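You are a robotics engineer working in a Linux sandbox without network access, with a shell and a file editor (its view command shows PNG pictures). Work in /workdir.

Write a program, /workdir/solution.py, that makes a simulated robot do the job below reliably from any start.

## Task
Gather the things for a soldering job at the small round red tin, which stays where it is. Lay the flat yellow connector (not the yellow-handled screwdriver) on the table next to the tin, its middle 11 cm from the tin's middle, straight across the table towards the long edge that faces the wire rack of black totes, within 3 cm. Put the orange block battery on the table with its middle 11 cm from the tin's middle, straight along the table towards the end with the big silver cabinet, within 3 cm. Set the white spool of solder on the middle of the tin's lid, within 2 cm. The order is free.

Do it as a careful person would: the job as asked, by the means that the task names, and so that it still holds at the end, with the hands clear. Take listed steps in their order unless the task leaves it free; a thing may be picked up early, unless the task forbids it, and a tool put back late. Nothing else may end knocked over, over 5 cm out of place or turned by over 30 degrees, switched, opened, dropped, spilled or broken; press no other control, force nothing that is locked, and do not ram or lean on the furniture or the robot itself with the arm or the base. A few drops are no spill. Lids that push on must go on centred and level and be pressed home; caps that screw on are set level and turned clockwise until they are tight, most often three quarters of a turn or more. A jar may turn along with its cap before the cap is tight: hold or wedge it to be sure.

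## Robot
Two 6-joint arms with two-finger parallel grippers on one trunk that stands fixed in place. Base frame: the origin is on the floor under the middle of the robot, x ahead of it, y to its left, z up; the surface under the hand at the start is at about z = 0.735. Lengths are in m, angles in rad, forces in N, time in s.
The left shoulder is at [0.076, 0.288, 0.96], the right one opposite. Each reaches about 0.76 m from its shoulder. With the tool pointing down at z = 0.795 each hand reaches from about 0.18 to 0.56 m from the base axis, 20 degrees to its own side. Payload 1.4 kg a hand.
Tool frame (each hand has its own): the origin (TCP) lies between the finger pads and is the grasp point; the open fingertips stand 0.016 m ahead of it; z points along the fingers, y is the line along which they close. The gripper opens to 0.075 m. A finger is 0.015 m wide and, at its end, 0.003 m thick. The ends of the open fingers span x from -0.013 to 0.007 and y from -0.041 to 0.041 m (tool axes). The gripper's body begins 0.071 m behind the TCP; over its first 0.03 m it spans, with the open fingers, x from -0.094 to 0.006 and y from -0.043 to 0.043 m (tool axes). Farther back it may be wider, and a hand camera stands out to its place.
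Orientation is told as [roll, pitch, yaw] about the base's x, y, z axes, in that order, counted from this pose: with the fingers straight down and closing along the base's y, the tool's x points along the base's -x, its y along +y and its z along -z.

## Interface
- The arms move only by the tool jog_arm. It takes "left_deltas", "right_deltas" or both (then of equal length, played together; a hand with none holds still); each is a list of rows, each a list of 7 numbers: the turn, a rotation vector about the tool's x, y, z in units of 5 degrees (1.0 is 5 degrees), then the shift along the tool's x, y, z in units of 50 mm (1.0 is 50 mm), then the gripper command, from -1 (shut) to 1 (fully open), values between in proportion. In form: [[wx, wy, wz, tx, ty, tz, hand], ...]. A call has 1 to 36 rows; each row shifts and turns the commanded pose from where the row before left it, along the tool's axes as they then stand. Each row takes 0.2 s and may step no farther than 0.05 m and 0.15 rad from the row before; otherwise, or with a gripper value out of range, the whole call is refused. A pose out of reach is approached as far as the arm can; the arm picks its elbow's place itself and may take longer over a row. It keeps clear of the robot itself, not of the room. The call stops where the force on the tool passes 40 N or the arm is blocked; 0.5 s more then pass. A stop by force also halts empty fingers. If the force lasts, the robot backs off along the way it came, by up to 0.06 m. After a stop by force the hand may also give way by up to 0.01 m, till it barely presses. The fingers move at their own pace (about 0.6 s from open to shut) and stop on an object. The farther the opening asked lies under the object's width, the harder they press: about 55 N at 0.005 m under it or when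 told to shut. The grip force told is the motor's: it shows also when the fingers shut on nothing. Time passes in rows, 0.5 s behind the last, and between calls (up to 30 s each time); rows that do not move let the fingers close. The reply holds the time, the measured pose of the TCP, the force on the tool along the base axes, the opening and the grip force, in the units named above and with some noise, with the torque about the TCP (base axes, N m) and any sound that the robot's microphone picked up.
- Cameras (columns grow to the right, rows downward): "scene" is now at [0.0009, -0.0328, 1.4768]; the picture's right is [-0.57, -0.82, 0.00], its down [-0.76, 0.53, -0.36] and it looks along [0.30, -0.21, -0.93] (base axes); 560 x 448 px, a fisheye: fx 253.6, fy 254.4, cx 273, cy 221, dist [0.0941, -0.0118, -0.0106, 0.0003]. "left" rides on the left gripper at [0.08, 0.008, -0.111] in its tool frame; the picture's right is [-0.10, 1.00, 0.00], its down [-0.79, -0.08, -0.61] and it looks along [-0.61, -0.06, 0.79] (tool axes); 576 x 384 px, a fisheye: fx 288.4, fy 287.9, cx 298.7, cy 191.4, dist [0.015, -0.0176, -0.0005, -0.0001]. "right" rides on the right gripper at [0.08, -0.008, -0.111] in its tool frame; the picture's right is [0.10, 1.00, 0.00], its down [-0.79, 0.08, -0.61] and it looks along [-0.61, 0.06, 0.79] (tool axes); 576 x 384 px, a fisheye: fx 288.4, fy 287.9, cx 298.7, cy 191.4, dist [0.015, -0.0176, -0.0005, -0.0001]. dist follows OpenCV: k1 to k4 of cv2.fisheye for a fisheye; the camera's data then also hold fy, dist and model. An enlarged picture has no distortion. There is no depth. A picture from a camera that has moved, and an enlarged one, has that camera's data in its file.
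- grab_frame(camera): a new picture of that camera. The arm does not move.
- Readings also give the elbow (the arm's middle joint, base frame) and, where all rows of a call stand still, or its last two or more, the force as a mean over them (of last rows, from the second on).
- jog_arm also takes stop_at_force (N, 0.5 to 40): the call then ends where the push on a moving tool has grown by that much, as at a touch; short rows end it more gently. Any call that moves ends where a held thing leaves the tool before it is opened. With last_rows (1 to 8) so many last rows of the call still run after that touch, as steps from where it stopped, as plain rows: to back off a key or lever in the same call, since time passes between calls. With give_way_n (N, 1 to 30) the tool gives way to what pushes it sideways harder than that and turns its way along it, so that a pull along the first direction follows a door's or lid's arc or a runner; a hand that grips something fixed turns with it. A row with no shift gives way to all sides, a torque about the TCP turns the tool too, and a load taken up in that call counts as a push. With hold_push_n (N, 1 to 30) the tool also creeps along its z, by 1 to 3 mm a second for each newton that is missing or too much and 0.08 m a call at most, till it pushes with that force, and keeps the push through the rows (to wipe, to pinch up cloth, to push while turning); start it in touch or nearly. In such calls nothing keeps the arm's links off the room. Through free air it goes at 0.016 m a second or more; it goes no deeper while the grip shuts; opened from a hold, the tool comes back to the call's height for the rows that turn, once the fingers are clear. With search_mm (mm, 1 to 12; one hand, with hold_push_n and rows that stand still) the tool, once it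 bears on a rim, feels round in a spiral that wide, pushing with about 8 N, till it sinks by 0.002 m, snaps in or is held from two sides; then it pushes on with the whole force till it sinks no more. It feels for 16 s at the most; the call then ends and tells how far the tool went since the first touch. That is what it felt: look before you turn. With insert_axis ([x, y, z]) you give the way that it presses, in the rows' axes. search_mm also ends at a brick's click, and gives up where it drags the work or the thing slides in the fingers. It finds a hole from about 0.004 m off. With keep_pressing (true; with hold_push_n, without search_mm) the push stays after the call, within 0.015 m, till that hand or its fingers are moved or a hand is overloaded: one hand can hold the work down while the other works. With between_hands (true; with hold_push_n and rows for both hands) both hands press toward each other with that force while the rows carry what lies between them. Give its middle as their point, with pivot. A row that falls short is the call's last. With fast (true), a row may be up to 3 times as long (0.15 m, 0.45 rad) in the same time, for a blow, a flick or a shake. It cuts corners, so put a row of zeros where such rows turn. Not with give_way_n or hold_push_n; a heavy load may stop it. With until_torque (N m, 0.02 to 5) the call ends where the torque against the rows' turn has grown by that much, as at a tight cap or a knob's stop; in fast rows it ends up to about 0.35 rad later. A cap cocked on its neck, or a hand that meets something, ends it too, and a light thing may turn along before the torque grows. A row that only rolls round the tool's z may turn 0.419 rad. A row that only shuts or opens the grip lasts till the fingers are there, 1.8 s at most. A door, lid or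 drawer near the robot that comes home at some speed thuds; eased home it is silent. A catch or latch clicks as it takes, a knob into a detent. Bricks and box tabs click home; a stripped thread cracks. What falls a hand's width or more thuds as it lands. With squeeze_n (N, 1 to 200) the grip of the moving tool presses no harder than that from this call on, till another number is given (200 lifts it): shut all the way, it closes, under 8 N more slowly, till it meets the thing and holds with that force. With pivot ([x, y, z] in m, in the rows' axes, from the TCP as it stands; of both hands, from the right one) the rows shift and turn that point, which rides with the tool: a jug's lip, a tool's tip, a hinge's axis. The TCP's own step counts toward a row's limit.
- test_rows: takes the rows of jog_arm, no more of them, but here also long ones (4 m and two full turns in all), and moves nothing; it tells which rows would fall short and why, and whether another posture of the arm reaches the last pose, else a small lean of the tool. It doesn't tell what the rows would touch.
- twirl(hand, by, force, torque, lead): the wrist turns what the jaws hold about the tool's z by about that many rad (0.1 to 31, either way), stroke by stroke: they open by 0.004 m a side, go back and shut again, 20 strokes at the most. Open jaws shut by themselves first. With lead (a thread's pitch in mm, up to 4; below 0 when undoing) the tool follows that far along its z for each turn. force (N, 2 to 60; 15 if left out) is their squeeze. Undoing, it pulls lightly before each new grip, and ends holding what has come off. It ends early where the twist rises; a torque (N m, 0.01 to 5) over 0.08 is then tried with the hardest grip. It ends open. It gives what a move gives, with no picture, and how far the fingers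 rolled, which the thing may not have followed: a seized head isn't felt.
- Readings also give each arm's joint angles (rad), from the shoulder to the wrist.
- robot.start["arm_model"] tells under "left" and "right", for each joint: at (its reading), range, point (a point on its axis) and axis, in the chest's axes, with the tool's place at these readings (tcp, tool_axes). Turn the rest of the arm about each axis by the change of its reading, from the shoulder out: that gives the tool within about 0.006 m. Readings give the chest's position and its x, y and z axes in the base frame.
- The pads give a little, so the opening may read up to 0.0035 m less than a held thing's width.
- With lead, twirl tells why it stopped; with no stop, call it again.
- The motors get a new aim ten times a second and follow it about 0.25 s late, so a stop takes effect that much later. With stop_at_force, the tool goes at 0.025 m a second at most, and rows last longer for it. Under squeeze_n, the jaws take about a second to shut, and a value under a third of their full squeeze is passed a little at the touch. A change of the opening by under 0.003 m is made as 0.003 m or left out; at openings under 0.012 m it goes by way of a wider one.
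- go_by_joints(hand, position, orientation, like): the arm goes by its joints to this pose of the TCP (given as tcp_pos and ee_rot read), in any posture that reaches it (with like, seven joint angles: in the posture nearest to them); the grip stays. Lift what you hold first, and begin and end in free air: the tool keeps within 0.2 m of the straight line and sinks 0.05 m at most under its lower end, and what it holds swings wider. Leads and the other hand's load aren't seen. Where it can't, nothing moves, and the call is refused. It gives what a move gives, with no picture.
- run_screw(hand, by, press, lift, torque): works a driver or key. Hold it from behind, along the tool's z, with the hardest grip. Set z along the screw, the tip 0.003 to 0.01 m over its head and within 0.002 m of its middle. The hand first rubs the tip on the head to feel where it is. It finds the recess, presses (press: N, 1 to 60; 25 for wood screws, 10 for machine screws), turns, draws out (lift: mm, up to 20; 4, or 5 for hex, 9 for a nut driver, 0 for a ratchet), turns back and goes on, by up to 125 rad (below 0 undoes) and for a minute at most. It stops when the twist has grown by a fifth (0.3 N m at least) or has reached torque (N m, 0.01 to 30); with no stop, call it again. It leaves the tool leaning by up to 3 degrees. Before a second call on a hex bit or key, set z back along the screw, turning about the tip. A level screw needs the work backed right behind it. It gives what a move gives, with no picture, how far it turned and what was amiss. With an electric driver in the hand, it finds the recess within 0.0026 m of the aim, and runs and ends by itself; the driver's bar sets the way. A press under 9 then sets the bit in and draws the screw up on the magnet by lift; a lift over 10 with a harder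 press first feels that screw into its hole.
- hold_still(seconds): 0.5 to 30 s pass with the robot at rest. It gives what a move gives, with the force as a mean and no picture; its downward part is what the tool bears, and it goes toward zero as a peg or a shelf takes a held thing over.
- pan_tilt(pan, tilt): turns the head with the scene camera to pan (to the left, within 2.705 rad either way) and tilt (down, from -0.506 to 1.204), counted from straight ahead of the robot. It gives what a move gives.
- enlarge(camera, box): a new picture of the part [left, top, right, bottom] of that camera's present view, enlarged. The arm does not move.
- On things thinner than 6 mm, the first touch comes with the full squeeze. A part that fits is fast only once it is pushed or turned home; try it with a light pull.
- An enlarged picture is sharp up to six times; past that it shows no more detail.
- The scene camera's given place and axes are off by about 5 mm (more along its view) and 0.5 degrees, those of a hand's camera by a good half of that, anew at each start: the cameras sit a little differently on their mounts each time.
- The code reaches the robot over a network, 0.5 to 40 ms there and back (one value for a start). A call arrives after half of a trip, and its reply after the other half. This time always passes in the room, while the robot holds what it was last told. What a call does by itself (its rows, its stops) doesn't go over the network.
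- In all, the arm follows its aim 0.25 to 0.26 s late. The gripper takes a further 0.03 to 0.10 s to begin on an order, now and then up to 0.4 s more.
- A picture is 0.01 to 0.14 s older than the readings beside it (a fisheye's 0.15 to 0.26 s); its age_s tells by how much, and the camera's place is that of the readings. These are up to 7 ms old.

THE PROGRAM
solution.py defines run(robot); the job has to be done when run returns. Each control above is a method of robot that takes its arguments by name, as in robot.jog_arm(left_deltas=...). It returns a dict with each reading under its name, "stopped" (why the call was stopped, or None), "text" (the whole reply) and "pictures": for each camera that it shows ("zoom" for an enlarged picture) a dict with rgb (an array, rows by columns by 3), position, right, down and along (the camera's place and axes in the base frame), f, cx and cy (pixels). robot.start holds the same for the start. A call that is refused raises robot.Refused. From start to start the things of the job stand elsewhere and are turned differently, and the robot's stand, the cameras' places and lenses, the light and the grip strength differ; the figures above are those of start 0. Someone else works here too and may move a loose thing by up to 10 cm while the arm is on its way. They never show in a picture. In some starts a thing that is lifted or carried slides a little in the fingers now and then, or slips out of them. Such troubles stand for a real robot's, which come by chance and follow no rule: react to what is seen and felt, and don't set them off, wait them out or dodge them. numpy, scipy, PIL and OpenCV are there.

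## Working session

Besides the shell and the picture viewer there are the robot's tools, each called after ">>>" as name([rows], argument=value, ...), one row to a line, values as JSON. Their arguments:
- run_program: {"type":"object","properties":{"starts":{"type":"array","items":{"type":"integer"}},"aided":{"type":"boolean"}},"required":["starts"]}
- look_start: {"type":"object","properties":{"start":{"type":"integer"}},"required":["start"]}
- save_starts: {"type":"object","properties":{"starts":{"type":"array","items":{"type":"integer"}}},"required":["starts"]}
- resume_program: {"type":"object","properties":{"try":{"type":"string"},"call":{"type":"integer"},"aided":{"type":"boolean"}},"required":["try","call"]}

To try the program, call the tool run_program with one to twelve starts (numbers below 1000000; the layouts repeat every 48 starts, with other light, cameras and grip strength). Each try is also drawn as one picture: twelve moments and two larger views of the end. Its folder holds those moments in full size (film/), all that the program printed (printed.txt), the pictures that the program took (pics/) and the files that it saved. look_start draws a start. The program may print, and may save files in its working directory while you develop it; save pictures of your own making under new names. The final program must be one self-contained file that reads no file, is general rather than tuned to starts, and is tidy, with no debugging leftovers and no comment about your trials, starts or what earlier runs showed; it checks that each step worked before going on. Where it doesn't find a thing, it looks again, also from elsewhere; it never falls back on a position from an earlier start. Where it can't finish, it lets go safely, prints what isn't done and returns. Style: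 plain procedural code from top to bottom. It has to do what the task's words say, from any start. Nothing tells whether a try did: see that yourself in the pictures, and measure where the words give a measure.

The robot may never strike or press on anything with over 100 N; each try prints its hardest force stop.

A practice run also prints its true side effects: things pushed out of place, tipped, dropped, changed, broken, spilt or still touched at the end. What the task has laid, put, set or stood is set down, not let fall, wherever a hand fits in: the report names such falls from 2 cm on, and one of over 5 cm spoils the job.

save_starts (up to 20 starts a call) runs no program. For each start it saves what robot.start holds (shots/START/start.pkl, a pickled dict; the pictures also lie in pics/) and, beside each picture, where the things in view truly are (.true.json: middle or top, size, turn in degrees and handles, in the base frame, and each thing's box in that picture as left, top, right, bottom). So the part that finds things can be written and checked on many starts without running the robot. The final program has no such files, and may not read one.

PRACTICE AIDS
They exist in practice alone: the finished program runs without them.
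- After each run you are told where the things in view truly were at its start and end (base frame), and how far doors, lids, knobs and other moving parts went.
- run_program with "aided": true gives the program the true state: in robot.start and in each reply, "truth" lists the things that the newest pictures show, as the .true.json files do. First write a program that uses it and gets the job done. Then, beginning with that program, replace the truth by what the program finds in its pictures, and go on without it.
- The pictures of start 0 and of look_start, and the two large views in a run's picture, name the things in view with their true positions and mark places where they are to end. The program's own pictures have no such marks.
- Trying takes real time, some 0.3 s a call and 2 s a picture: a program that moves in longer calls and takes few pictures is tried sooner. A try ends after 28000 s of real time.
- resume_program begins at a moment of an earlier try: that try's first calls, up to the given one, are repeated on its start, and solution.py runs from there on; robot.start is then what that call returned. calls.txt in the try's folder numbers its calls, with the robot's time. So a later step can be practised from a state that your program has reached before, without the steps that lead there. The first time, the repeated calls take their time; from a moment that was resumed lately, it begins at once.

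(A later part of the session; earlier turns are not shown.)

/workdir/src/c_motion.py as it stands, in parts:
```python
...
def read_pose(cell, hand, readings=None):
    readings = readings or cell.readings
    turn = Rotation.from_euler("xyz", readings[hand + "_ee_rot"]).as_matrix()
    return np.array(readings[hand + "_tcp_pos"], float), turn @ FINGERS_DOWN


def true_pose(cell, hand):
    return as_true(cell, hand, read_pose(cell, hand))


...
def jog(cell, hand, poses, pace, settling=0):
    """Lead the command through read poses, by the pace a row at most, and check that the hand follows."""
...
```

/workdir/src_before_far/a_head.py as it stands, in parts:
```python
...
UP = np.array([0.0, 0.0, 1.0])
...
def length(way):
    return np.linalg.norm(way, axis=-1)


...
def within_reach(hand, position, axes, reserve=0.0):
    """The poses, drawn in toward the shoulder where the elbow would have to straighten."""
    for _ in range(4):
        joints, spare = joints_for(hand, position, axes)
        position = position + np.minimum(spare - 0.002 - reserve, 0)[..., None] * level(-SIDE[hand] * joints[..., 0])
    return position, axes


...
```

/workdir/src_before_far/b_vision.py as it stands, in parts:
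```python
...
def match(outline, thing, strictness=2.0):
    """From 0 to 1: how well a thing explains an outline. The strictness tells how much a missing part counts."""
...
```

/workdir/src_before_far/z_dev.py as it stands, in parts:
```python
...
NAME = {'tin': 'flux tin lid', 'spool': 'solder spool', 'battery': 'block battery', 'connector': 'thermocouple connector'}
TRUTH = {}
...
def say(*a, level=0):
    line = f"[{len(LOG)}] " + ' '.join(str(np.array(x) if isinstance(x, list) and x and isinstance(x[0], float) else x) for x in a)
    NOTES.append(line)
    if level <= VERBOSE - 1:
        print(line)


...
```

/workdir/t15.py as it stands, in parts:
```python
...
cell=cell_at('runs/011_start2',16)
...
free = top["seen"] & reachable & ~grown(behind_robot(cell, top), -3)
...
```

```bash
cd /workdir; cat lg.py; python lg.py 045_start225 left 180 190; python lg.py 045_start206 right 177 184;  python lg.py 045_start206 left 219 228
```

```text
import pickle,numpy as np,sys
np.set_printoptions(precision=3,suppress=True,linewidth=200)
run,hand,a,b=sys.argv[1],sys.argv[2],int(sys.argv[3]),int(sys.argv[4])
L=pickle.load(open(f'runs/{run}/log.pkl','rb'))
for i in range(a,b+1):
    n,k,r=L[i]
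    if hand+'_tcp_pos' not in r: continue
    kk=' '.join(f"{a}={len(b) if a.endswith('deltas') else np.round(b,3) if isinstance(b,list) else b}" for a,b in k.items() if a!='like')
    print(i,n,kk[:90],'|',r['t'],r[hand+'_tcp_pos'],r[hand+'_ee_rot'],r[hand+'_joint angles'],r[hand+'_force'],r[hand+'_grip_width'],(r.get('stopped') or '')[:50])
180 jog_arm left_deltas=6 | 286.4 [0.6281, 0.2424, 0.7489] [-0.049, -0.536, -0.297] [0.068, 1.119, 0.0, 1.087, 0.421, 1.407, -0.197] [-1.0, 0.1, 1.9] 0.0749 
181 jog_arm left_deltas=1 | 287.9 [0.6297, 0.2426, 0.7489] [-0.044, -0.541, -0.299] [0.07, 1.119, 0.0, 1.089, 0.414, 1.41, -0.199] [2.0, -0.5, 1.0] 0.0563 
182 jog_arm left_deltas=4 | 289.2 [0.6152, 0.2437, 0.7613] [-0.059, -0.485, -0.289] [0.068, 1.084, 0.0, 1.089, 0.506, 1.41, -0.199] [-0.5, 0.1, -3.0] 0.0563 
183 hold_still seconds=0.5 | 290.2 [0.6153, 0.2437, 0.7613] [-0.059, -0.487, -0.289] [0.068, 1.084, 0.0, 1.089, 0.506, 1.41, -0.199] [0.0, -0.4, -3.9] 0.0563 
185 jog_arm left_deltas=20 | 292.7 [0.6168, 0.2425, 0.8233] [-0.061, -0.476, -0.291] [0.07, 1.018, 0.0, 0.96, 0.71, 1.41, -0.199] [1.5, -0.4, -2.7] 0.0 stopped in row 4 (left hand): the held thing left 
186 go_by_joints hand=left position=[0.617 0.242 0.823] orientation=[-0.061 -0.476 -0.291] | 293.4 [0.6167, 0.2422, 0.8229] [-0.063, -0.476, -0.292] [0.072, 1.018, 0.0, 0.96, 0.71, 1.41, -0.197] [-0.9, 0.3, 0.2] 0.0 
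187 jog_arm left_deltas=8 | 295.7 [0.6138, 0.2432, 0.8933] [-0.066, -0.461, -0.288] [0.07, 1.009, 0.0, 0.691, 1.004, 1.41, -0.197] [10.6, 0.1, 0.8] 0.0 
188 jog_arm left_deltas=10 | 298.2 [0.4424, 0.2551, 1.1162] [-0.061, -0.482, -0.292] [0.07, 0.34, 0.0, 0.876, 1.466, 1.41, -0.199] [-1.0, -0.7, -1.5] 0.0742 
189 jog_arm left_deltas=35 | 305.8 [0.5252, 0.2981, 1.3888] [3.133, -1.258, -3.136] [0.003, -0.044, 0.0, 1.299, 0.003, 1.571, -0.003] [1.6, -1.9, 2.3] 0.0742 
190 go_by_joints hand=left position=[0.522 0.3   1.392] orientation=[ 3.142 -1.25   3.142] | 306.5 [0.5252, 0.2982, 1.3888] [3.133, -1.258, -3.136] [0.003, -0.044, 0.0, 1.299, 0.003, 1.571, -0.003] [1.1, -0.8, 0.6] 0.0742 
177 jog_arm right_deltas=7 | 299.8 [0.2916, -0.2487, 0.7698] [0.04, 0.005, 0.525] [0.243, 0.398, 0.0, 2.29, 0.469, 1.532, -0.283] [1.3, -0.3, 1.0] 0.0751 
178 jog_arm right_deltas=6 | 301.6 [0.2927, -0.2484, 0.7578] [0.04, 0.004, 0.525] [0.243, 0.438, 0.0, 2.299, 0.421, 1.532, -0.283] [0.3, 0.5, 1.3] 0.0751 
179 jog_arm right_deltas=1 | 303.0 [0.2918, -0.2483, 0.7572] [0.042, 0.005, 0.53] [0.244, 0.44, 0.0, 2.297, 0.422, 1.532, -0.286] [0.2, -0.1, 2.6] 0.0548 
180 jog_arm right_deltas=4 | 304.8 [0.2877, -0.25, 0.7937] [0.049, 0.021, 0.532] [0.241, 0.325, 0.0, 2.267, 0.585, 1.531, -0.291] [-3.5, 1.0, -0.9] 0.0 stopped in row 4 (right hand): the held thing left
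181 go_by_joints hand=right position=[ 0.288 -0.25   0.794] orientation=[0.049 0.021 0.532] | 305.6 [0.2878, -0.2498, 0.7936] [0.047, 0.021, 0.534] [0.243, 0.325, 0.0, 2.267, 0.583, 1.532, -0.291] [-0.5, 0.2, 0.5] 0.0 
182 jog_arm right_deltas=8 | 307.7 [0.2852, -0.2501, 0.8705] [0.051, 0.033, 0.536] [0.244, 0.145, 0.0, 2.128, 0.915, 1.532, -0.29] [-1.8, -0.3, -1.8] 0.0 
183 jog_arm right_deltas=11 | 310.4 [0.3919, -0.2234, 1.1216] [-0.087, -0.407, 0.559] [0.244, 0.201, 0.0, 1.021, 1.506, 1.532, -0.288] [-4.7, -2.4, -5.7] 0.0748 
184 jog_arm right_deltas=36 | 318.2 [0.5232, -0.2425, 1.3864] [-3.136, -1.265, -3.023] [0.124, -0.038, 0.0, 1.297, 0.007, 1.571, -0.002] [2.6, 1.7, 0.2] 0.0748 
219 jog_arm left_deltas=6 | 373.4 [0.2958, -0.2389, 0.7584] [0.014, -0.531, -1.049] [1.171, 1.176, 0.0, 0.929, 0.51, 1.646, 0.106] [-0.7, 1.4, 1.3] 0.0751 
220 jog_arm left_deltas=1 | 374.9 [0.2954, -0.2407, 0.7573] [0.007, -0.538, -1.047] [1.173, 1.178, 0.0, 0.932, 0.497, 1.642, 0.106] [0.3, -0.9, 1.4] 0.0554 
221 jog_arm left_deltas=4 | 376.3 [0.2901, -0.2262, 0.7664] [0.018, -0.471, -1.052] [1.171, 1.155, 0.0, 0.92, 0.599, 1.641, 0.106] [2.9, -6.4, -4.9] 0.0554 
222 hold_still seconds=0.5 | 377.3 [0.2899, -0.2267, 0.7679] [0.016, -0.475, -1.052] [1.171, 1.152, 0.0, 0.92, 0.599, 1.642, 0.106] [1.6, -1.4, -3.9] 0.0554 
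224 jog_arm left_deltas=25 | 383.9 [0.4015, -0.0394, 0.8487] [0.002, -0.484, -1.047] [0.759, 0.632, 0.0, 1.548, 0.496, 1.438, -0.257] [4.2, -4.1, -1.8] 0.0551 
225 hold_still seconds=0.5 | 385.0 [0.4015, -0.0393, 0.8487] [0.002, -0.484, -1.047] [0.759, 0.632, 0.0, 1.548, 0.496, 1.438, -0.257] [2.9, -4.5, -1.8] 0.0551 
227 hold_still seconds=0.5 | 386.3 [0.4015, -0.0393, 0.8487] [0.002, -0.484, -1.047] [0.759, 0.632, 0.0, 1.548, 0.496, 1.438, -0.257] [4.1, -3.4, -1.4] 0.0551 
```

```bash
cd /workdir; sed -n 31,84p runs/038_start191/notes.txt | cut -c1-170
```

```text
[56]   saw battery (1.0, 'colour', array([ 1. ,  0.8, -0.9,  1.2,  0. ,  0.1, -0.2, -0.2, -0.5]))
[56]   error [-2.8  8.2  3.7] [ 2.6 -5.1 -1.6]
[56]    ease [ 1.4  1.4 -1.4] [ 1.4 -0.5  0.7] lead [-4.1 -1.5 -6. ] [1.6 0.1 2.2] 
[57]    ease [-2.5 -1.1 -4.1] [-0.1  0.5  0.2] lead [-1.5 -0.4 -0.9] [ 2.3 -0.3 -0.2] 
[58]    ease [-4.1  0.1 -3.8] [ 0.2  0.9 -0.1] lead [ 2.6 -0.5  2.8] [-3.1  0.9 -1. ] 
[59]    ease [ 1.4 -0.9 -0.6] [-0.1 -0.1 -0.1] lead [1.2 0.4 3.4] [ 3.3 -1.5 -0.5] 
[60]   grip 0.0251 59.5
[63]   hold 0.95 [ 1.5  1.1 -0.6 -0.3  0.4  0.6]
[63]   hold 0.95 [ 1.5  1.1 -0.6 -0.3  0.4  0.6]
[63]   hold 0.95 [ 1.7  1.1 -1.  -0.4  0.1  0.5]
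[63]   hold 0.95 [ 1.2  1.1 -0.2 -0.2  0.7  0.6]
[63]   hold 0.9 [ 3.3  1.3 -0.8  0.6 -6.7  0.7]
[63]   hold 0.9 [ 3.3  1.3 -0.8  0.6 -6.7  0.7]
[63]   hold 0.89 [ 3.9  1.3 -1.5  0.6 -8.   0.6]
[63]   hold 0.7 [-2.2  1.3  1.9 -0.7 23.3 -0.4]
[63]   hold 0.38 [-0.4 -4.4  2.7  0.   2.4  0.6]
[63]   hold 0.38 [-0.4 -4.4  2.7 -0.1  2.4  0.8]
[63]   hold 0.01 [  6.1  -2.1  -6.   -7.1 -21.5   1.8]
[63]   hold 0.08 [ 0.8 -4.5 -3.5  0.4 15.4  0.6]
[63]   held at [499.3  99.7 789.9] yaw 8   0.95
[63]   placing 0.09 [408.2 -94.3 765.5] head -80 tilt 22 bank -0
[65]   unseen tin hidden
[67]   hold 0.98 [-0.5  0.1  0.1  0.1  0.2  0. ]
[67]   hold 0.98 [-0.5  0.1  0.   0.2  0.2 -0. ]
[67]   hold 0.99 [-0.3  0.1 -0.4  0.1 -0.1 -0.1]
[67]   hold 0.98 [-0.8  0.1  0.5  0.2  0.6  0.1]
[67]   hold 0.92 [ 1.2  0.3 -0.4  1.1 -7.   0.2]
[67]   hold 0.92 [ 1.2  0.3 -0.4  1.1 -7.   0.2]
[67]   hold 0.91 [ 1.9  0.3 -1.2  1.2 -8.3  0.1]
[67]   hold 0.67 [-3.7  0.4  2.8 -0.7 22.9 -1.3]
[67]   hold 0.67 [-2.2 -2.   3.4 -6.3  1.2 -0.4]
[67]   hold 0.67 [-2.3 -2.   3.5 -6.5  1.3 -0.9]
[67]   hold 0.06 [  4.6  -1.9  -4.6  -5.5 -22.1   2.9]
[67]   hold 0.23 [-2.7 -4.9  3.8 -1.3  2.6 -1.7]
[67]   held at [409.7 -96.1 851.6] yaw 10   0.99
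[67]   placing 0.07 [408.  -94.3 765. ] head -80 tilt 21 bank -0
[67]    ease [-0.1  1.5 52.6] [-0.2  0.1 -0.3] lead [ 0.2 -1.6 -2.2] [-1.2  1.3  0.7] 
[68]    ease [ 2.1 -2.1  5.3] [-0.3 -0.2  0.1] lead [-2.   0.6 -7.5] [-1.   0.7 -0.2] 
[69]    ease [-1.8  1.9 -6.7] [0.3 0.3 0.3] lead [-0.3 -1.3 -0.8] [-1.3  1.9 -0.1] 
[70]    ease [-0.7  0.7 -2.7] [0.3 0.2 0.2] lead [ 0.2 -1.8  1.2] [-3.6  3.6 -0.8] 
[70]    ease [-0.7  0.7 19.3] [0.3 0.2 0.2] lead [ 0.2 -1.8  1.2] [-3.6  3.6 -0.8] 
[71]    ease [ 2.1 -2.4  5.6] [-0.5 -0.4 -0.1] lead [-1.9  0.5 -4.4] [ 2.1 -0.8  0.8] 
[72]    ease [-0.6  0.8 -0.6] [ 0.3 -0.1  0. ] lead [-1.3 -0.3 -3.7] [-3.7  3.7  0. ] 
[73]    down [407.3 -93.3 781.8] lead [-1.1 -0.4 -5.1] [-3.1  3.1  1.1]
[74]    down [407.5 -93.5 781.4] lead [-1.3 -0.2 -6.7] [-2.6  2.4  1.4]
[75]    down [407.5 -93.6 779.3] lead [-1.3 -0.1 -6.6] [-0.7  1.4  1.3]
[76]    down [409.3 -93.6 778.1] lead [-3.1 -0.1 -7.4] [ 0.8 -1.1  0.9]
[77]    down [407.7 -93.4 773.5] lead [-1.5 -0.3 -4.8] [-3.1  3.2  1.6]
[78]    down [408.1 -94.  773.2] lead [-1.9  0.3 -6.5] [-1.   0.7  0.8]
[79]    down [409.  -94.3 772.9] lead [-2.8  0.6 -8.2] [-0.4  0.1  2.1]
[80]   touch [ 0.7 -0.3  8. ]
[89] find scene spool [212.9 -88.4 750.5] yaw -2  1.0
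[90] find scene tin [410.7  12.5 764.5] yaw -1  0.97
[91] find scene battery [ 414.  -135.5  743.5] yaw 100 LYING 0.82
```

```bash
cd /workdir; cat build.py; cat > x_sink.py <<'EOF'
def sink(cell, hand, depth):
    heights, extra = [], None
    kind = min(cell.things.values(), key=lambda t: length(t.middle - true_pose(cell, hand)[0]) + (t.kind == 'tin')).kind
    for _ in range(int(depth / 0.002)):
        position, axes = cell.command[hand]
        jog(cell, hand, [within_reach(hand, position - 0.002 * UP, axes)], 0.004)
        heights.append(read_pose(cell, hand)[0][2])
        t = TRUTH.get(NAME[kind], {})
        say('   sink', kind, extra, np.round(heights[-1] * 1000, 1), 'lead', (cell.command[hand][0] - read_pose(cell, hand)[0]) * 1000, cell.readings[hand + "_force"], 'true', np.array(t.get('centre', [0])) * 1000, t.get('tilt'), level=2)
        under_way = heights[0] - heights[-1] > 0.005 or heights[-1] - position[2] > 0.01
        if extra is None and under_way and len(heights) > 2 and heights[-3] - heights[-1] < 0.001:
            extra = 0
        if extra is not None:
            extra += 1
            if extra > 6:
                jog(cell, hand, [(position + 0.008 * UP, axes)], 0.004)
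                return True
    return False
EOF
python build.py dev x_sink.py
```

```text
import glob,sys,re
mode=sys.argv[1] if len(sys.argv)>1 else 'dev'
src=''.join(open(f).read() for f in sorted(glob.glob('/workdir/src/[a-y]_*.py')))
if mode=='final':
    src=''.join(l for l in src.splitlines(True) if not l.rstrip().endswith('#dev'))
else:
    for f in sys.argv[2:]: src+='\n\n'+open(f).read()
    src+=open('/workdir/src/z_dev.py').read()
compile(src,'solution.py','exec')
open('/workdir/solution.py','w').write(src); print(len(src.splitlines()),'lines')
1778 lines
```

>>> run_program(starts=[191,206,150,204], aided=true)

```text
start 191: the program ran to its end; ended at 346 s after 239 calls; force stops 0; side effects: none; picture: runs/046_start191/film.png
truly, at the start (base frame, m): thermocouple connector middle [0.765, 0.118, 0.746], turned -104.0 degrees; work table top [0.59, -0.1, 0.735], turned -90.0 degrees; block battery middle [0.504, 0.082, 0.759], turned 8.0 degrees; solder spool middle [0.213, -0.099, 0.75], turned 116.0 degrees; flux tin lid middle [0.41, 0.0, 0.788], turned -90.0 degrees; flux tin middle [0.41, 0.0, 0.763], turned -90.0 degrees; motor connector middle [0.525, -0.214, 0.745], turned -90.0 degrees; rubber grommet middle [0.379, 0.375, 0.738], turned -90.0 degrees; splice connector middle [0.325, 0.42, 0.74], turned -70.0 degrees; data plug middle [0.526, 0.335, 0.739], turned -90.0 degrees; power adapter middle [0.606, 0.152, 0.749], turned 60.0 degrees; usb cable middle [0.461, 0.425, 0.737]; stepper motor middle [0.63, 0.045, 0.764], turned -80.0 degrees; usb plug middle [0.658, 0.21, 0.738], turned -80.0 degrees
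truly, at the end (base frame, m): thermocouple connector middle [0.526, -0.008, 0.746], turned -155.0 degrees; work table top [0.59, -0.1, 0.735], turned -90.0 degrees; block battery middle [0.41, -0.119, 0.759], turned 10.0 degrees; solder spool middle [0.408, 0.002, 0.81], turned 97.0 degrees; flux tin lid middle [0.41, 0.0, 0.788], turned -90.0 degrees
truly, parts that move: carton lid turns from 0 (shut) to 150 (open) degrees: -0 at the start, -0 to -0 on the way, -0 at the end
The connector, the battery and the spool are in place.

start 206: the program ran to its end; ended at 357 s after 234 calls; force stops 0; side effects: none; picture: runs/046_start206/film.png
truly, at the start (base frame, m): thermocouple connector middle [0.707, 0.011, 0.746], turned -104.0 degrees; work table top [0.59, -0.15, 0.735], turned -90.0 degrees; block battery middle [0.363, 0.144, 0.759], turned 168.0 degrees; solder spool middle [0.297, -0.246, 0.75], turned -11.0 degrees; flux tin lid middle [0.41, -0.05, 0.788], turned -90.0 degrees; flux tin middle [0.41, -0.05, 0.763], turned -90.0 degrees; motor connector middle [0.525, -0.264, 0.745], turned -90.0 degrees; rubber grommet middle [0.379, 0.325, 0.738], turned -90.0 degrees; splice connector middle [0.325, 0.37, 0.74], turned -70.0 degrees; data plug middle [0.526, 0.285, 0.739], turned -90.0 degrees; power adapter middle [0.606, 0.102, 0.749], turned 60.0 degrees; stepper motor middle [0.63, -0.005, 0.764], turned -80.0 degrees; usb cable middle [0.461, 0.375, 0.737]; screwdriver middle [0.639, -0.353, 0.747], turned -160.0 degrees; blower rotor middle [0.225, 0.492, 1.144], turned to 0.0 degrees (shut 0.0, open 360.0); usb plug middle [0.658, 0.16, 0.738], turned -80.0 degrees
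truly, at the end (base frame, m): thermocouple connector middle [0.528, -0.062, 0.746], turned -161.0 degrees; work table top [0.59, -0.15, 0.735], turned -90.0 degrees; block battery middle [0.416, -0.161, 0.759], turned 140.0 degrees; solder spool middle [0.411, -0.047, 0.81], turned -21.0 degrees; flux tin lid middle [0.41, -0.05, 0.788], turned -90.0 degrees
truly, parts that move: blower rotor turns from 0 (shut) to 360 (open) degrees: 0 at the start, 0 to 0 on the way, 0 at the end; carton lid turns from 0 (shut) to 150 (open) degrees: -0 at the start, -0 to -0 on the way, -0 at the end; laptop lid turns from 0 (shut) to 135 (open) degrees: 107 at the start, 107 to 107 on the way, 107 at the end
The connector, the battery and the spool are in place.

start 150: the program ran to its end; ended at 647 s after 431 calls; force stops 0; side effects: none; picture: runs/046_start150/film.png
truly, at the start (base frame, m): thermocouple connector middle [0.713, -0.055, 0.746], turned -104.0 degrees; work table top [0.59, -0.2, 0.735], turned -90.0 degrees; block battery middle [0.372, 0.074, 0.759], turned 117.0 degrees; solder spool middle [0.214, -0.178, 0.75], turned 102.0 degrees; flux tin lid middle [0.41, -0.1, 0.788], turned -90.0 degrees; flux tin middle [0.41, -0.1, 0.763], turned -90.0 degrees; motor connector middle [0.525, -0.314, 0.745], turned -90.0 degrees; rubber grommet middle [0.379, 0.275, 0.738], turned -90.0 degrees; splice connector middle [0.325, 0.32, 0.74], turned -70.0 degrees; data plug middle [0.526, 0.235, 0.739], turned -90.0 degrees; power adapter middle [0.606, 0.052, 0.749], turned 60.0 degrees; usb cable middle [0.461, 0.325, 0.737]; stepper motor middle [0.63, -0.055, 0.764], turned -80.0 degrees; screwdriver middle [0.639, -0.403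, 0.747], turned -160.0 degrees; usb plug middle [0.658, 0.11, 0.738], turned -80.0 degrees; laptop lid middle [0.408, 0.467, 0.871], turned to 107.0 degrees (shut 0.0, open 135.0)
truly, at the end (base frame, m): thermocouple connector middle [0.529, -0.108, 0.746], turned -159.0 degrees; work table top [0.59, -0.2, 0.735], turned -90.0 degrees; block battery middle [0.417, -0.208, 0.759], turned 120.0 degrees; solder spool middle [0.41, -0.098, 0.81], turned 98.0 degrees; flux tin lid middle [0.41, -0.1, 0.788], turned -90.0 degrees; blower rotor middle [0.225, 0.442, 1.144], turned to 0.0 degrees (shut 0.0, open 360.0)
truly, parts that move: laptop lid turns from 0 (shut) to 135 (open) degrees: 107 at the start, 107 to 107 on the way, 107 at the end; blower rotor turns from 0 (shut) to 360 (open) degrees: 0 at the start, 0 to 0 on the way, 0 at the end; carton lid turns from 0 (shut) to 150 (open) degrees: -0 at the start, -0 to -0 on the way, -0 at the end
Setback: the connector is not in the fingers.
Setback: the connector is not in the fingers.
Setback: there is no room to grip the connector.
Setback: there is no room to grip the connector.
Setback: there is no room to grip the connector.
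The connector, the battery and the spool are in place.

start 204: the program ran to its end; ended at 340 s after 224 calls; force stops 0; side effects: none; picture: runs/046_start204/film.png
truly, at the start (base frame, m): thermocouple connector middle [0.715, 0.004, 0.746], turned -104.0 degrees; work table top [0.59, -0.15, 0.735], turned -90.0 degrees; block battery middle [0.527, 0.039, 0.759], turned 162.0 degrees; solder spool middle [0.279, -0.077, 0.75], turned 9.0 degrees; flux tin lid middle [0.41, -0.05, 0.788], turned -90.0 degrees; flux tin middle [0.41, -0.05, 0.763], turned -90.0 degrees; motor connector middle [0.525, -0.264, 0.745], turned -90.0 degrees; rubber grommet middle [0.379, 0.325, 0.738], turned -90.0 degrees; splice connector middle [0.325, 0.37, 0.74], turned -70.0 degrees; stepper motor middle [0.63, -0.005, 0.764], turned -80.0 degrees; screwdriver middle [0.639, -0.353, 0.747], turned -160.0 degrees; data plug middle [0.526, 0.285, 0.739], turned -90.0 degrees; power adapter middle [0.606, 0.102, 0.749], turned 60.0 degrees; usb cable middle [0.461, 0.375, 0.737]; blower rotor middle [0.225, 0.492, 1.144], turned to 0.0 degrees (shut 0.0, open 360.0)
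truly, at the end (base frame, m): thermocouple connector middle [0.528, -0.06, 0.746], turned -149.0 degrees; work table top [0.59, -0.15, 0.735], turned -90.0 degrees; block battery middle [0.414, -0.163, 0.759], turned 150.0 degrees; solder spool middle [0.415, -0.051, 0.81], turned 8.0 degrees; flux tin lid middle [0.41, -0.05, 0.788], turned -90.0 degrees
truly, parts that move: blower rotor turns from 0 (shut) to 360 (open) degrees: 0 at the start, 0 to 0 on the way, 0 at the end; carton lid turns from 0 (shut) to 150 (open) degrees: -0 at the start, -0 to -0 on the way, -0 at the end
The connector, the battery and the spool are in place.
```

```bash
cd /workdir; for s in 191 206; do grep "   sink\|  touch" runs/046_start$s/notes.txt | cut -c1-130; done
```

```text
[67]    sink battery None 781.1 lead [-0.3 -0.6 -5.5] [-0.7  1.1  0.6] true [ 408. -116.  777.] 2
[68]    sink battery None 779.4 lead [-0.8 -0.1 -5.8] [ 0.4 -0.2  1.2] true [ 409. -116.  776.] 2
[69]    sink battery None 778.6 lead [-1.4 -0.  -7. ] [-1.3  2.   1.7] true [ 409. -116.  775.] 2
[70]    sink battery None 776.2 lead [-0.9  0.2 -6.6] [ 0.6 -0.7  1.3] true [ 409. -116.  772.] 2
[71]    sink battery None 774.1 lead [-1.   0.4 -6.5] [0.5 0.4 0.2] true [ 409. -116.  771.] 2
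[72]    sink battery None 772.6 lead [-2.  -0.1 -7. ] [-0.1 -0.1  1.1] true [ 409. -117.  769.] 2
[73]    sink battery None 771.0 lead [-1.6  0.7 -7.4] [0.3 0.9 1.7] true [ 410. -117.  767.] 2
[74]    sink battery None 766.5 lead [-0.3 -0.3 -4.9] [-1.5  2.3  0.9] true [ 408. -116.  763.] 1
[75]    sink battery None 765.2 lead [-1.  -0.1 -5.6] [-1.1  1.7  1. ] true [ 409. -116.  761.] 1
[76]    sink battery None 764.5 lead [-2.1  1.2 -6.9] [ 4.9 -4.8  1.2] true [ 410. -117.  761.] 2
[77]    sink battery None 762.9 lead [-2.   0.5 -7.3] [ 0.6 -0.5  2.3] true [ 409. -117.  759.] 2
[78]    sink battery None 762.7 lead [-2.   0.7 -9.1] [-4.1  3.9  1.7] true [ 409. -117.  759.] 2
[79]    sink battery None 762.7 lead [ -2.2   0.6 -11.1] [-2.6  2.6  3.2] true [ 409. -117.  759.] 2
[80]    sink battery 1 762.6 lead [ -2.2   0.6 -13. ] [1.1 0.5 3.7] true [ 409. -117.  759.] 2
[81]    sink battery 2 762.5 lead [ -2.2   0.8 -14.9] [ 0.  -0.2  4.9] true [ 410. -117.  759.] 2
[82]    sink battery 3 762.4 lead [ -1.6   1.3 -16.8] [-0.6  2.8  5.7] true [ 410. -117.  759.] 2
[83]    sink battery 4 762.4 lead [ -1.8   1.2 -18.8] [-0.6  1.7  5.8] true [ 410. -117.  759.] 2
[84]    sink battery 5 762.3 lead [ -1.7   1.6 -20.7] [-2.9  1.8  6.4] true [ 410. -117.  759.] 2
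[85]    sink battery 6 762.1 lead [ -1.6   1.8 -22.5] [-4.   4.2  7.6] true [ 410. -118.  759.] 2
[86]   touch [ 1.  -2.2 -0.4]
[138]    sink connector None 776.6 lead [ 2.9 -0.5 -2.2] [-0.4  0.7  1.8] true [517.  -2. 771.] 5
[139]    sink connector None 775.1 lead [ 2.8 -0.3 -2.7] [0.4 1.2 1.8] true [517.  -2. 769.] 5
[140]    sink connector None 773.4 lead [ 2.2 -0.4 -3. ] [-1.5  1.5  1.8] true [517.  -2. 767.] 5
[141]    sink connector None 772.6 lead [ 1.8 -0.1 -4.2] [-0.9 -0.1  1.4] true [518.  -3. 767.] 5
[142]    sink connector None 769.7 lead [ 1.8 -0.4 -3.3] [-0.5  0.2  0.6] true [518.  -3. 764.] 5
[143]    sink connector None 767.0 lead [ 2.5 -0.9 -2.6] [-1.3  0.9  0.6] true [517.  -2. 761.] 5
[144]    sink connector None 765.2 lead [ 2.7 -0.9 -2.8] [-1.3  0.7  1.5] true [517.  -2. 759.] 5
[145]    sink connector None 763.2 lead [ 2.6 -0.6 -2.8] [-1.3  1.   2.2] true [517.  -2. 757.] 5
[146]    sink connector None 760.1 lead [ 3.1 -0.8 -1.7] [-3.6  1.7  1.9] true [516.  -2. 754.] 5
[147]    sink connector None 759.1 lead [ 2.8 -0.4 -2.7] [-2.5  0.6  1.5] true [517.  -2. 753.] 5
[148]    sink connector None 756.9 lead [ 2.6 -0.3 -2.5] [-2.3  0.7  2.7] true [517.  -2. 751.] 5
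[149]    sink connector None 754.3 lead [ 2.3 -0.8 -1.9] [-6.2  2.5  4.6] true [517.  -2. 749.] 5
[150]    sink connector None 754.3 lead [ 1.6 -0.2 -3.9] [-2.8  0.4  3. ] true [518.  -3. 749.] 5
[151]    sink connector None 753.8 lead [ 0.5  0.2 -5.4] [-2.9  0.6  2.5] true [519.  -3. 748.] 4
[152]    sink connector 1 753.4 lead [-0.5  0.7 -7. ] [-1.3  0.   2.7] true [520.  -4. 748.] 4
[153]    sink connector 2 752.8 lead [-1.7  1.3 -8.4] [-3.5  1.3  3.3] true [522.  -4. 748.] 4
[154]    sink connector 3 752.1 lead [-2.6  1.3 -9.7] [-2.8  1.   5.5] true [522.  -5. 748.] 4
[155]    sink connector 4 752.0 lead [ -3.6   2.4 -11.6] [-4.   1.4  4.6] true [524.  -6. 748.] 3
[156]    sink connector 5 751.4 lead [ -4.8   3.2 -13. ] [-3.6  1.1  3.9] true [525.  -7. 748.] 3
[157]    sink connector 6 750.8 lead [ -6.5   4.2 -14.4] [-3.8  0.8  3.9] true [526.  -8. 748.] 3
[158]   touch [ 9.7 -5.8 -9.1]
[211]    sink spool None 834.9 lead [-2.6  2.9 -0.2] [ 2.3 -0.1  0.5] true [409.  -1. 826.] 1
[212]    sink spool None 833.4 lead [-2.   3.  -0.7] [-0.1 -0.2  0.6] true [409.  -1. 825.] 1
[213]    sink spool None 831.4 lead [-2.4  3.3 -0.7] [0.2 0.6 0. ] true [409.  -1. 823.] 1
[214]    sink spool None 829.6 lead [-2.2  3.3 -0.9] [ 0.2 -0.6  0.6] true [408.  -1. 821.] 1
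[215]    sink spool None 827.2 lead [-1.6  3.3 -0.5] [ 0.9 -0.1  0.8] true [408.  -1. 819.] 1
[216]    sink spool None 824.7 lead [-1.4  3.   0. ] [-0.8 -0.3  0.2] true [408.  -1. 816.] 1
[217]    sink spool None 823.9 lead [-2.3  2.6 -1.2] [0.2 0.  0.7] true [409.  -1. 816.] 1
[218]    sink spool None 820.9 lead [-2.   2.4 -0.2] [ 1.3 -0.1  1.6] true [409.   0. 813.] 1
[219]    sink spool None 819.4 lead [-2.2  2.9 -0.7] [ 0.7 -1.2  1.6] true [409.   0. 811.] 1
[220]    sink spool None 818.3 lead [-1.8  2.5 -1.6] [-2.2 -0.5  0.1] true [409.   0. 810.] 1
[221]    sink spool None 818.0 lead [-1.9  2.  -3.3] [-3.5 -2.6  1.8] true [409.   0. 810.] 1
[222]    sink spool None 818.0 lead [-2.3  1.7 -5.3] [-0.9 -1.   2.8] true [409.   1. 810.] 0
[223]    sink spool 1 818.0 lead [-2.3  1.2 -7.3] [ 0.2 -0.4  1.7] true [409.   1. 810.] 0
[224]    sink spool 2 817.8 lead [-2.2  0.9 -9.1] [-1.9 -1.6  3. ] true [409.   1. 810.] 0
[225]    sink spool 3 817.6 lead [ -2.2   0.6 -10.9] [-3.8 -2.6  4.2] true [409.   1. 810.] 0
[226]    sink spool 4 817.6 lead [ -2.2   0.4 -12.9] [-1.8 -1.3  4. ] true [409.   2. 810.] 0
[227]    sink spool 5 817.4 lead [ -2.   -0.1 -14.7] [-1.5 -1.3  5.2] true [409.   2. 810.] 0
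[228]    sink spool 6 817.4 lead [ -2.1  -0.3 -16.7] [ 1.5 -0.4  5.7] true [409.   2. 810.] 0
[229]   touch [-0.7  3.7 -1.1]
[70]    sink battery None 794.6 lead [-0.9 -1.2 -6.9] [-2.4  4.3  1.2] true [ 414. -158.  773.] 2
[71]    sink battery None 791.2 lead [-0.8 -1.7 -5.5] [-1.2  0.8  1.2] true [ 413. -157.  770.] 2
[72]    sink battery None 790.0 lead [-1.1 -1.6 -6.3] [ 0.6 -0.7  1.5] true [ 413. -157.  769.] 2
[73]    sink battery None 789.7 lead [-1.3 -1.1 -8. ] [-0.1  0.6  1.4] true [ 414. -158.  769.] 2
[74]    sink battery None 786.6 lead [-0.7 -1.5 -6.9] [ 1.1 -0.3  1.6] true [ 413. -157.  765.] 2
[75]    sink battery None 785.5 lead [-1.2 -1.1 -7.8] [-0.1  1.8  0.9] true [ 414. -158.  765.] 2
[76]    sink battery None 784.3 lead [-1.6 -1.3 -8.6] [-1.8  2.6  2.2] true [ 413. -158.  763.] 2
[77]    sink battery None 780.3 lead [-0.3 -1.8 -6.6] [-1.9  3.8  1.3] true [ 413. -157.  759.] 2
[78]    sink battery None 780.3 lead [-0.2 -1.8 -8.6] [-1.6  3.8  2. ] true [ 413. -157.  759.] 2
[79]    sink battery None 780.2 lead [ -0.2  -1.7 -10.5] [-0.9  1.8  3.1] true [ 413. -157.  759.] 2
[80]    sink battery 1 780.9 lead [ -2.    0.2 -13.2] [ 1.4 -0.3  2.3] true [ 414. -159.  760.] 2
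[81]    sink battery 2 780.2 lead [ -2.2   0.6 -14.5] [-3.   3.3  3.5] true [ 415. -160.  759.] 2
[82]    sink battery 3 780.0 lead [ -2.3   0.6 -16.3] [-1.8  2.8  4.3] true [ 415. -160.  759.] 2
[83]    sink battery 4 780.0 lead [ -2.3   0.7 -18.3] [-2.   3.9  4.6] true [ 415. -160.  759.] 2
[84]    sink battery 5 779.9 lead [ -2.4   0.8 -20.2] [ 1.3 -0.8  6.8] true [ 415. -160.  759.] 2
[85]    sink battery 6 779.7 lead [ -2.2   1.3 -22. ] [ 0.5 -0.4  5.8] true [ 415. -160.  759.] 2
[86]   touch [ 1.7 -3.1  4.6]
[137]    sink connector None 775.8 lead [-1.3  0.7 -6.3] [ 0.  -0.2  1. ] true [522. -57. 768.] 1
[138]    sink connector None 774.0 lead [-1.3  0.9 -6.5] [1.2 1.1 2.1] true [522. -57. 765.] 3
[139]    sink connector None 771.8 lead [-0.4  1.  -6.3] [ 1.  -0.2  1.5] true [521. -57. 763.] 3
[140]    sink connector None 770.4 lead [-0.5  1.  -6.9] [ 0.2 -0.2  1.8] true [522. -57. 761.] 3
[141]    sink connector None 766.7 lead [ 0.   0.5 -5.2] [-1.1  0.4  0.6] true [521. -56. 757.] 3
[142]    sink connector None 763.8 lead [ 0.1  0.4 -4.3] [-1.2  1.3  1.4] true [520. -56. 755.] 3
[143]    sink connector None 763.3 lead [-0.2  0.4 -5.8] [-1.5  1.2  2.9] true [521. -57. 754.] 3
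[144]    sink connector None 759.6 lead [-0.1  0.2 -4.1] [-1.1  1.3  1.2] true [521. -56. 751.] 3
[145]    sink connector None 760.1 lead [-0.8  0.3 -6.6] [ 0.1 -0.5  1.3] true [521. -57. 751.] 3
[146]    sink connector None 756.9 lead [-0.6 -0.2 -5.4] [-0.9  0.2  1.7] true [521. -56. 748.] 3
[147]    sink connector None 756.6 lead [-1.1  0.6 -7.1] [0.5 0.2 2. ] true [522. -57. 748.] 3
[148]    sink connector None 756.0 lead [-1.8  1.3 -8.5] [-0.1  0.2  2.4] true [523. -58. 747.] 2
[149]    sink connector 1 755.4 lead [-3.4  1.3 -9.9] [-1.6  0.2  2.7] true [524. -58. 747.] 2
[150]    sink connector 2 755.3 lead [ -3.6   2.7 -11.8] [ 0.7 -0.4  1.8] true [525. -59. 747.] 2
[151]    sink connector 3 754.8 lead [ -5.2   2.9 -13.3] [-2.6  1.5  3. ] true [526. -59. 747.] 1
[152]    sink connector 4 754.5 lead [ -5.3   4.1 -15. ] [-4.1  2.3  4.4] true [527. -60. 747.] 1
[153]    sink connector 5 754.2 lead [ -6.6   4.4 -16.7] [-2.5  0.8  3.7] true [528. -61. 746.] 1
[154]    sink connector 6 753.6 lead [ -7.2   4.9 -18.1] [-4.6  1.2  4.3] true [528. -62. 746.] 0
[155]   touch [ 6.7 -4.3 -4.4]
[207]    sink spool None 831.9 lead [ 1.9 -0.2 -1. ] [-2.6 -1.9 -1.3] true [408. -49. 822.] 1
[208]    sink spool None 831.7 lead [ 0.8 -1.  -2.8] [-2.  -0.7  0. ] true [410. -48. 822.] 1
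[209]    sink spool None 829.2 lead [ 0.1 -1.1 -2.3] [-1.9 -0.6  1. ] true [410. -48. 820.] 1
[210]    sink spool None 828.0 lead [-0.1 -2.  -3.1] [2.3 1.2 0.4] true [411. -47. 818.] 0
[211]    sink spool None 826.6 lead [-0.2 -1.8 -3.7] [ 0.2 -0.2  1.2] true [411. -47. 817.] 0
[212]    sink spool None 824.0 lead [-0.3 -1.7 -3.1] [-0.6  1.1 -0.2] true [411. -47. 814.] 0
[213]    sink spool None 821.2 lead [ 0.3 -1.2 -2.3] [-1.5 -0.1 -0.2] true [410. -48. 811.] 1
[214]    sink spool None 820.4 lead [-0.7 -1.5 -3.5] [ 1.1 -0.1  0.7] true [411. -47. 811.] 0
[215]    sink spool None 819.4 lead [-0.9 -1.7 -4.5] [-0.8 -0.2  1.3] true [411. -47. 810.] 0
[216]    sink spool None 819.3 lead [-1.  -1.8 -6.4] [ 0.1 -0.1  2.5] true [411. -47. 810.] 0
[217]    sink spool None 819.1 lead [-1.1 -1.9 -8.2] [-1.2  0.   2.9] true [411. -47. 810.] 0
[218]    sink spool 1 819.1 lead [ -1.1  -1.9 -10.2] [1.2 1.4 4. ] true [411. -47. 810.] 0
[219]    sink spool 2 819.0 lead [ -1.1  -1.9 -12.1] [0.9 0.8 4.9] true [411. -47. 810.] 0
[220]    sink spool 3 818.9 lead [ -1.1  -2.  -14. ] [1.7 0.3 5.2] true [411. -47. 810.] 0
[221]    sink spool 4 818.6 lead [ -1.   -2.  -15.7] [1.2 2.1 5.8] true [411. -47. 810.] 0
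[222]    sink spool 5 818.5 lead [ -1.   -2.  -17.6] [2.  2.3 6.9] true [411. -47. 810.] 0
[223]    sink spool 6 818.4 lead [ -1.   -2.  -19.5] [2.4 2.1 7.3] true [411. -47. 810.] 0
[224]   touch [1.1 0.5 1.7]
```

```bash
cd /workdir; cat > t43.py <<'EOF'
import glob,re,numpy as np
seqs=[]
for f in sorted(glob.glob('runs/0[2-4]*/notes.txt')):
    cur=[]
    for l in open(f):
        m=re.match(r'\[\d+\]    down \[\s*([-\d.]+)\s+([-\d.]+)\s+([-\d.]+)\s*\] lead \[\s*([-\d.]+)\s+([-\d.]+)\s+([-\d.]+)',l)
        if m: cur.append((float(m[3]),float(m[6])))
        elif '  touch' in l and cur:
            t=[float(x) for x in re.findall(r'[-\d.]+',l.split('touch')[1])]
            seqs.append((f,np.array(cur),t[2])); cur=[]
        else: cur=[]
print(len(seqs))
for w in (2,3,4,5):
    v=[]
    for f,s,t in seqs:
        z=s[:,0]; free=z>z[-1]+3
        for i in range(w,len(z)):
            if free[i]: v.append(z[i-w]-z[i])
    print(w,len(v),np.sort(v)[:14].round(1))
print(sorted([round(t) for f,s,t in seqs]))
for f,s,t in seqs:
    if t>5: print(f,t,s[:,0],s[-1,1])
EOF
python t43.py
```

```text
213
2 1182 [-0.5 -0.3 -0.3 -0.1  0.1  0.1  0.2  0.2  0.3  0.5  0.7  0.8  1.   1. ]
3 970 [-0.3  0.4  0.5  1.   1.3  1.4  1.7  1.7  1.8  1.9  2.   2.2  2.3  2.5]
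4 760 [0.9 1.7 1.7 1.8 2.2 2.3 2.7 3.4 3.7 3.7 3.8 3.9 4.1 4.1]
5 555 [2.1 2.7 3.6 4.  4.4 4.5 4.7 4.8 5.7 5.9 6.  6.2 6.3 6.4]
[-12, -11, -9, -9, -9, -9, -8, -8, -7, -7, -7, -6, -5, -4, -4, -4, -3, -3, -3, -3, -3, -3, -3, -3, -2, -2, -2, -2, -2, -2, -2, -2, -2, -2, -2, -2, -2, -2, -2, -2, -2, -2, -2, -2, -2, -2, -2, -2, -2, -2, -2, -2, -2, -2, -2, -2, -2, -1, -1, -1, -1, -1, -1, -1, -1, -1, -1, -1, -1, -1, -1, -1, -1, -1, -1, -1, -1, -1, -1, -1, -1, -1, -1, -1, -1, -1, -1, -1, -1, -1, -1, -1, -1, -1, -1, -1, -1, -1, -1, -1, 0, 0, 0, 0, 0, 0, 0, 0, 0, 0, 0, 0, 0, 0, 0, 0, 0, 0, 0, 0, 0, 0, 0, 0, 0, 0, 0, 0, 0, 0, 0, 0, 0, 0, 0, 0, 1, 1, 1, 1, 1, 1, 1, 1, 1, 1, 1, 1, 1, 1, 1, 1, 1, 1, 1, 2, 2, 2, 2, 2, 2, 2, 2, 2, 2, 2, 2, 2, 2, 2, 2, 2, 2, 2, 2, 2, 2, 2, 2, 2, 2, 2, 2, 2, 2, 3, 3, 3, 3, 3, 3, 3, 3, 4, 4, 4, 4, 5, 5, 5, 5, 5, 5, 6, 6, 7, 7, 7, 8, 8, 11, 12, 12]
runs/020_start62/notes.txt 5.8 [783.2 782.9 783.  782.7 781.5 781.1 779.3 776.8 776.4 774.7 770.9 769.3
 769.2 769.2] -9.8
runs/020_start77/notes.txt 6.5 [834.5 834.3 833.7 831.1 828.8 827.5 827.4 825.6 825.2 824.9] 1.0
runs/027_start52/notes.txt 6.8 [834.9 833.7 831.7 829.5 825.9 825.1 824.7 824.4] -7.2
runs/027_start62/notes.txt 5.4 [781.2 779.5 777.1 776.7 773.6 769.8 769.2 769.3] -7.7
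runs/027_start62/notes.txt 7.7 [778.6 778.8 777.1 773.6 769.3 768.7 769.2] -4.1
runs/030_start100/notes.txt 6.7 [833.5 832.1 830.4 829.1 826.1 824.8 824.7 824.6] -6.8
runs/031_start104/notes.txt 11.7 [831.9 827.5 823.5 823.2 823.1] 2.3
runs/033_start138/notes.txt 5.3 [781.8 779.8 778.2 775.6 773.3 769.1 769.2 769.3] -8.5
runs/033_start172/notes.txt 12.4 [837.7 836.5 836.7 836.4 836.8 834.  832.2 832.  832.1] 2.1
runs/038_start191/notes.txt 8.0 [781.8 781.4 779.3 778.1 773.5 773.2 772.9] -8.2
runs/038_start191/notes.txt 7.0 [791.5 790.7 788.  786.1 784.8 784.6 784.2] -6.6
runs/038_start191/notes.txt 5.3 [791.4 790.7 789.6 786.8 782.8 782.7 782.6] -5.8
runs/044_start150/notes.txt 11.2 [787.4 783.7 783.3 781.2 780.7 780.2 779.8] -9.0
runs/045_start206/notes.txt 5.2 [779.8 778.6 776.9 775.1 772.4 770.6 769.3 768.4 768.2 768. ] -12.0
```

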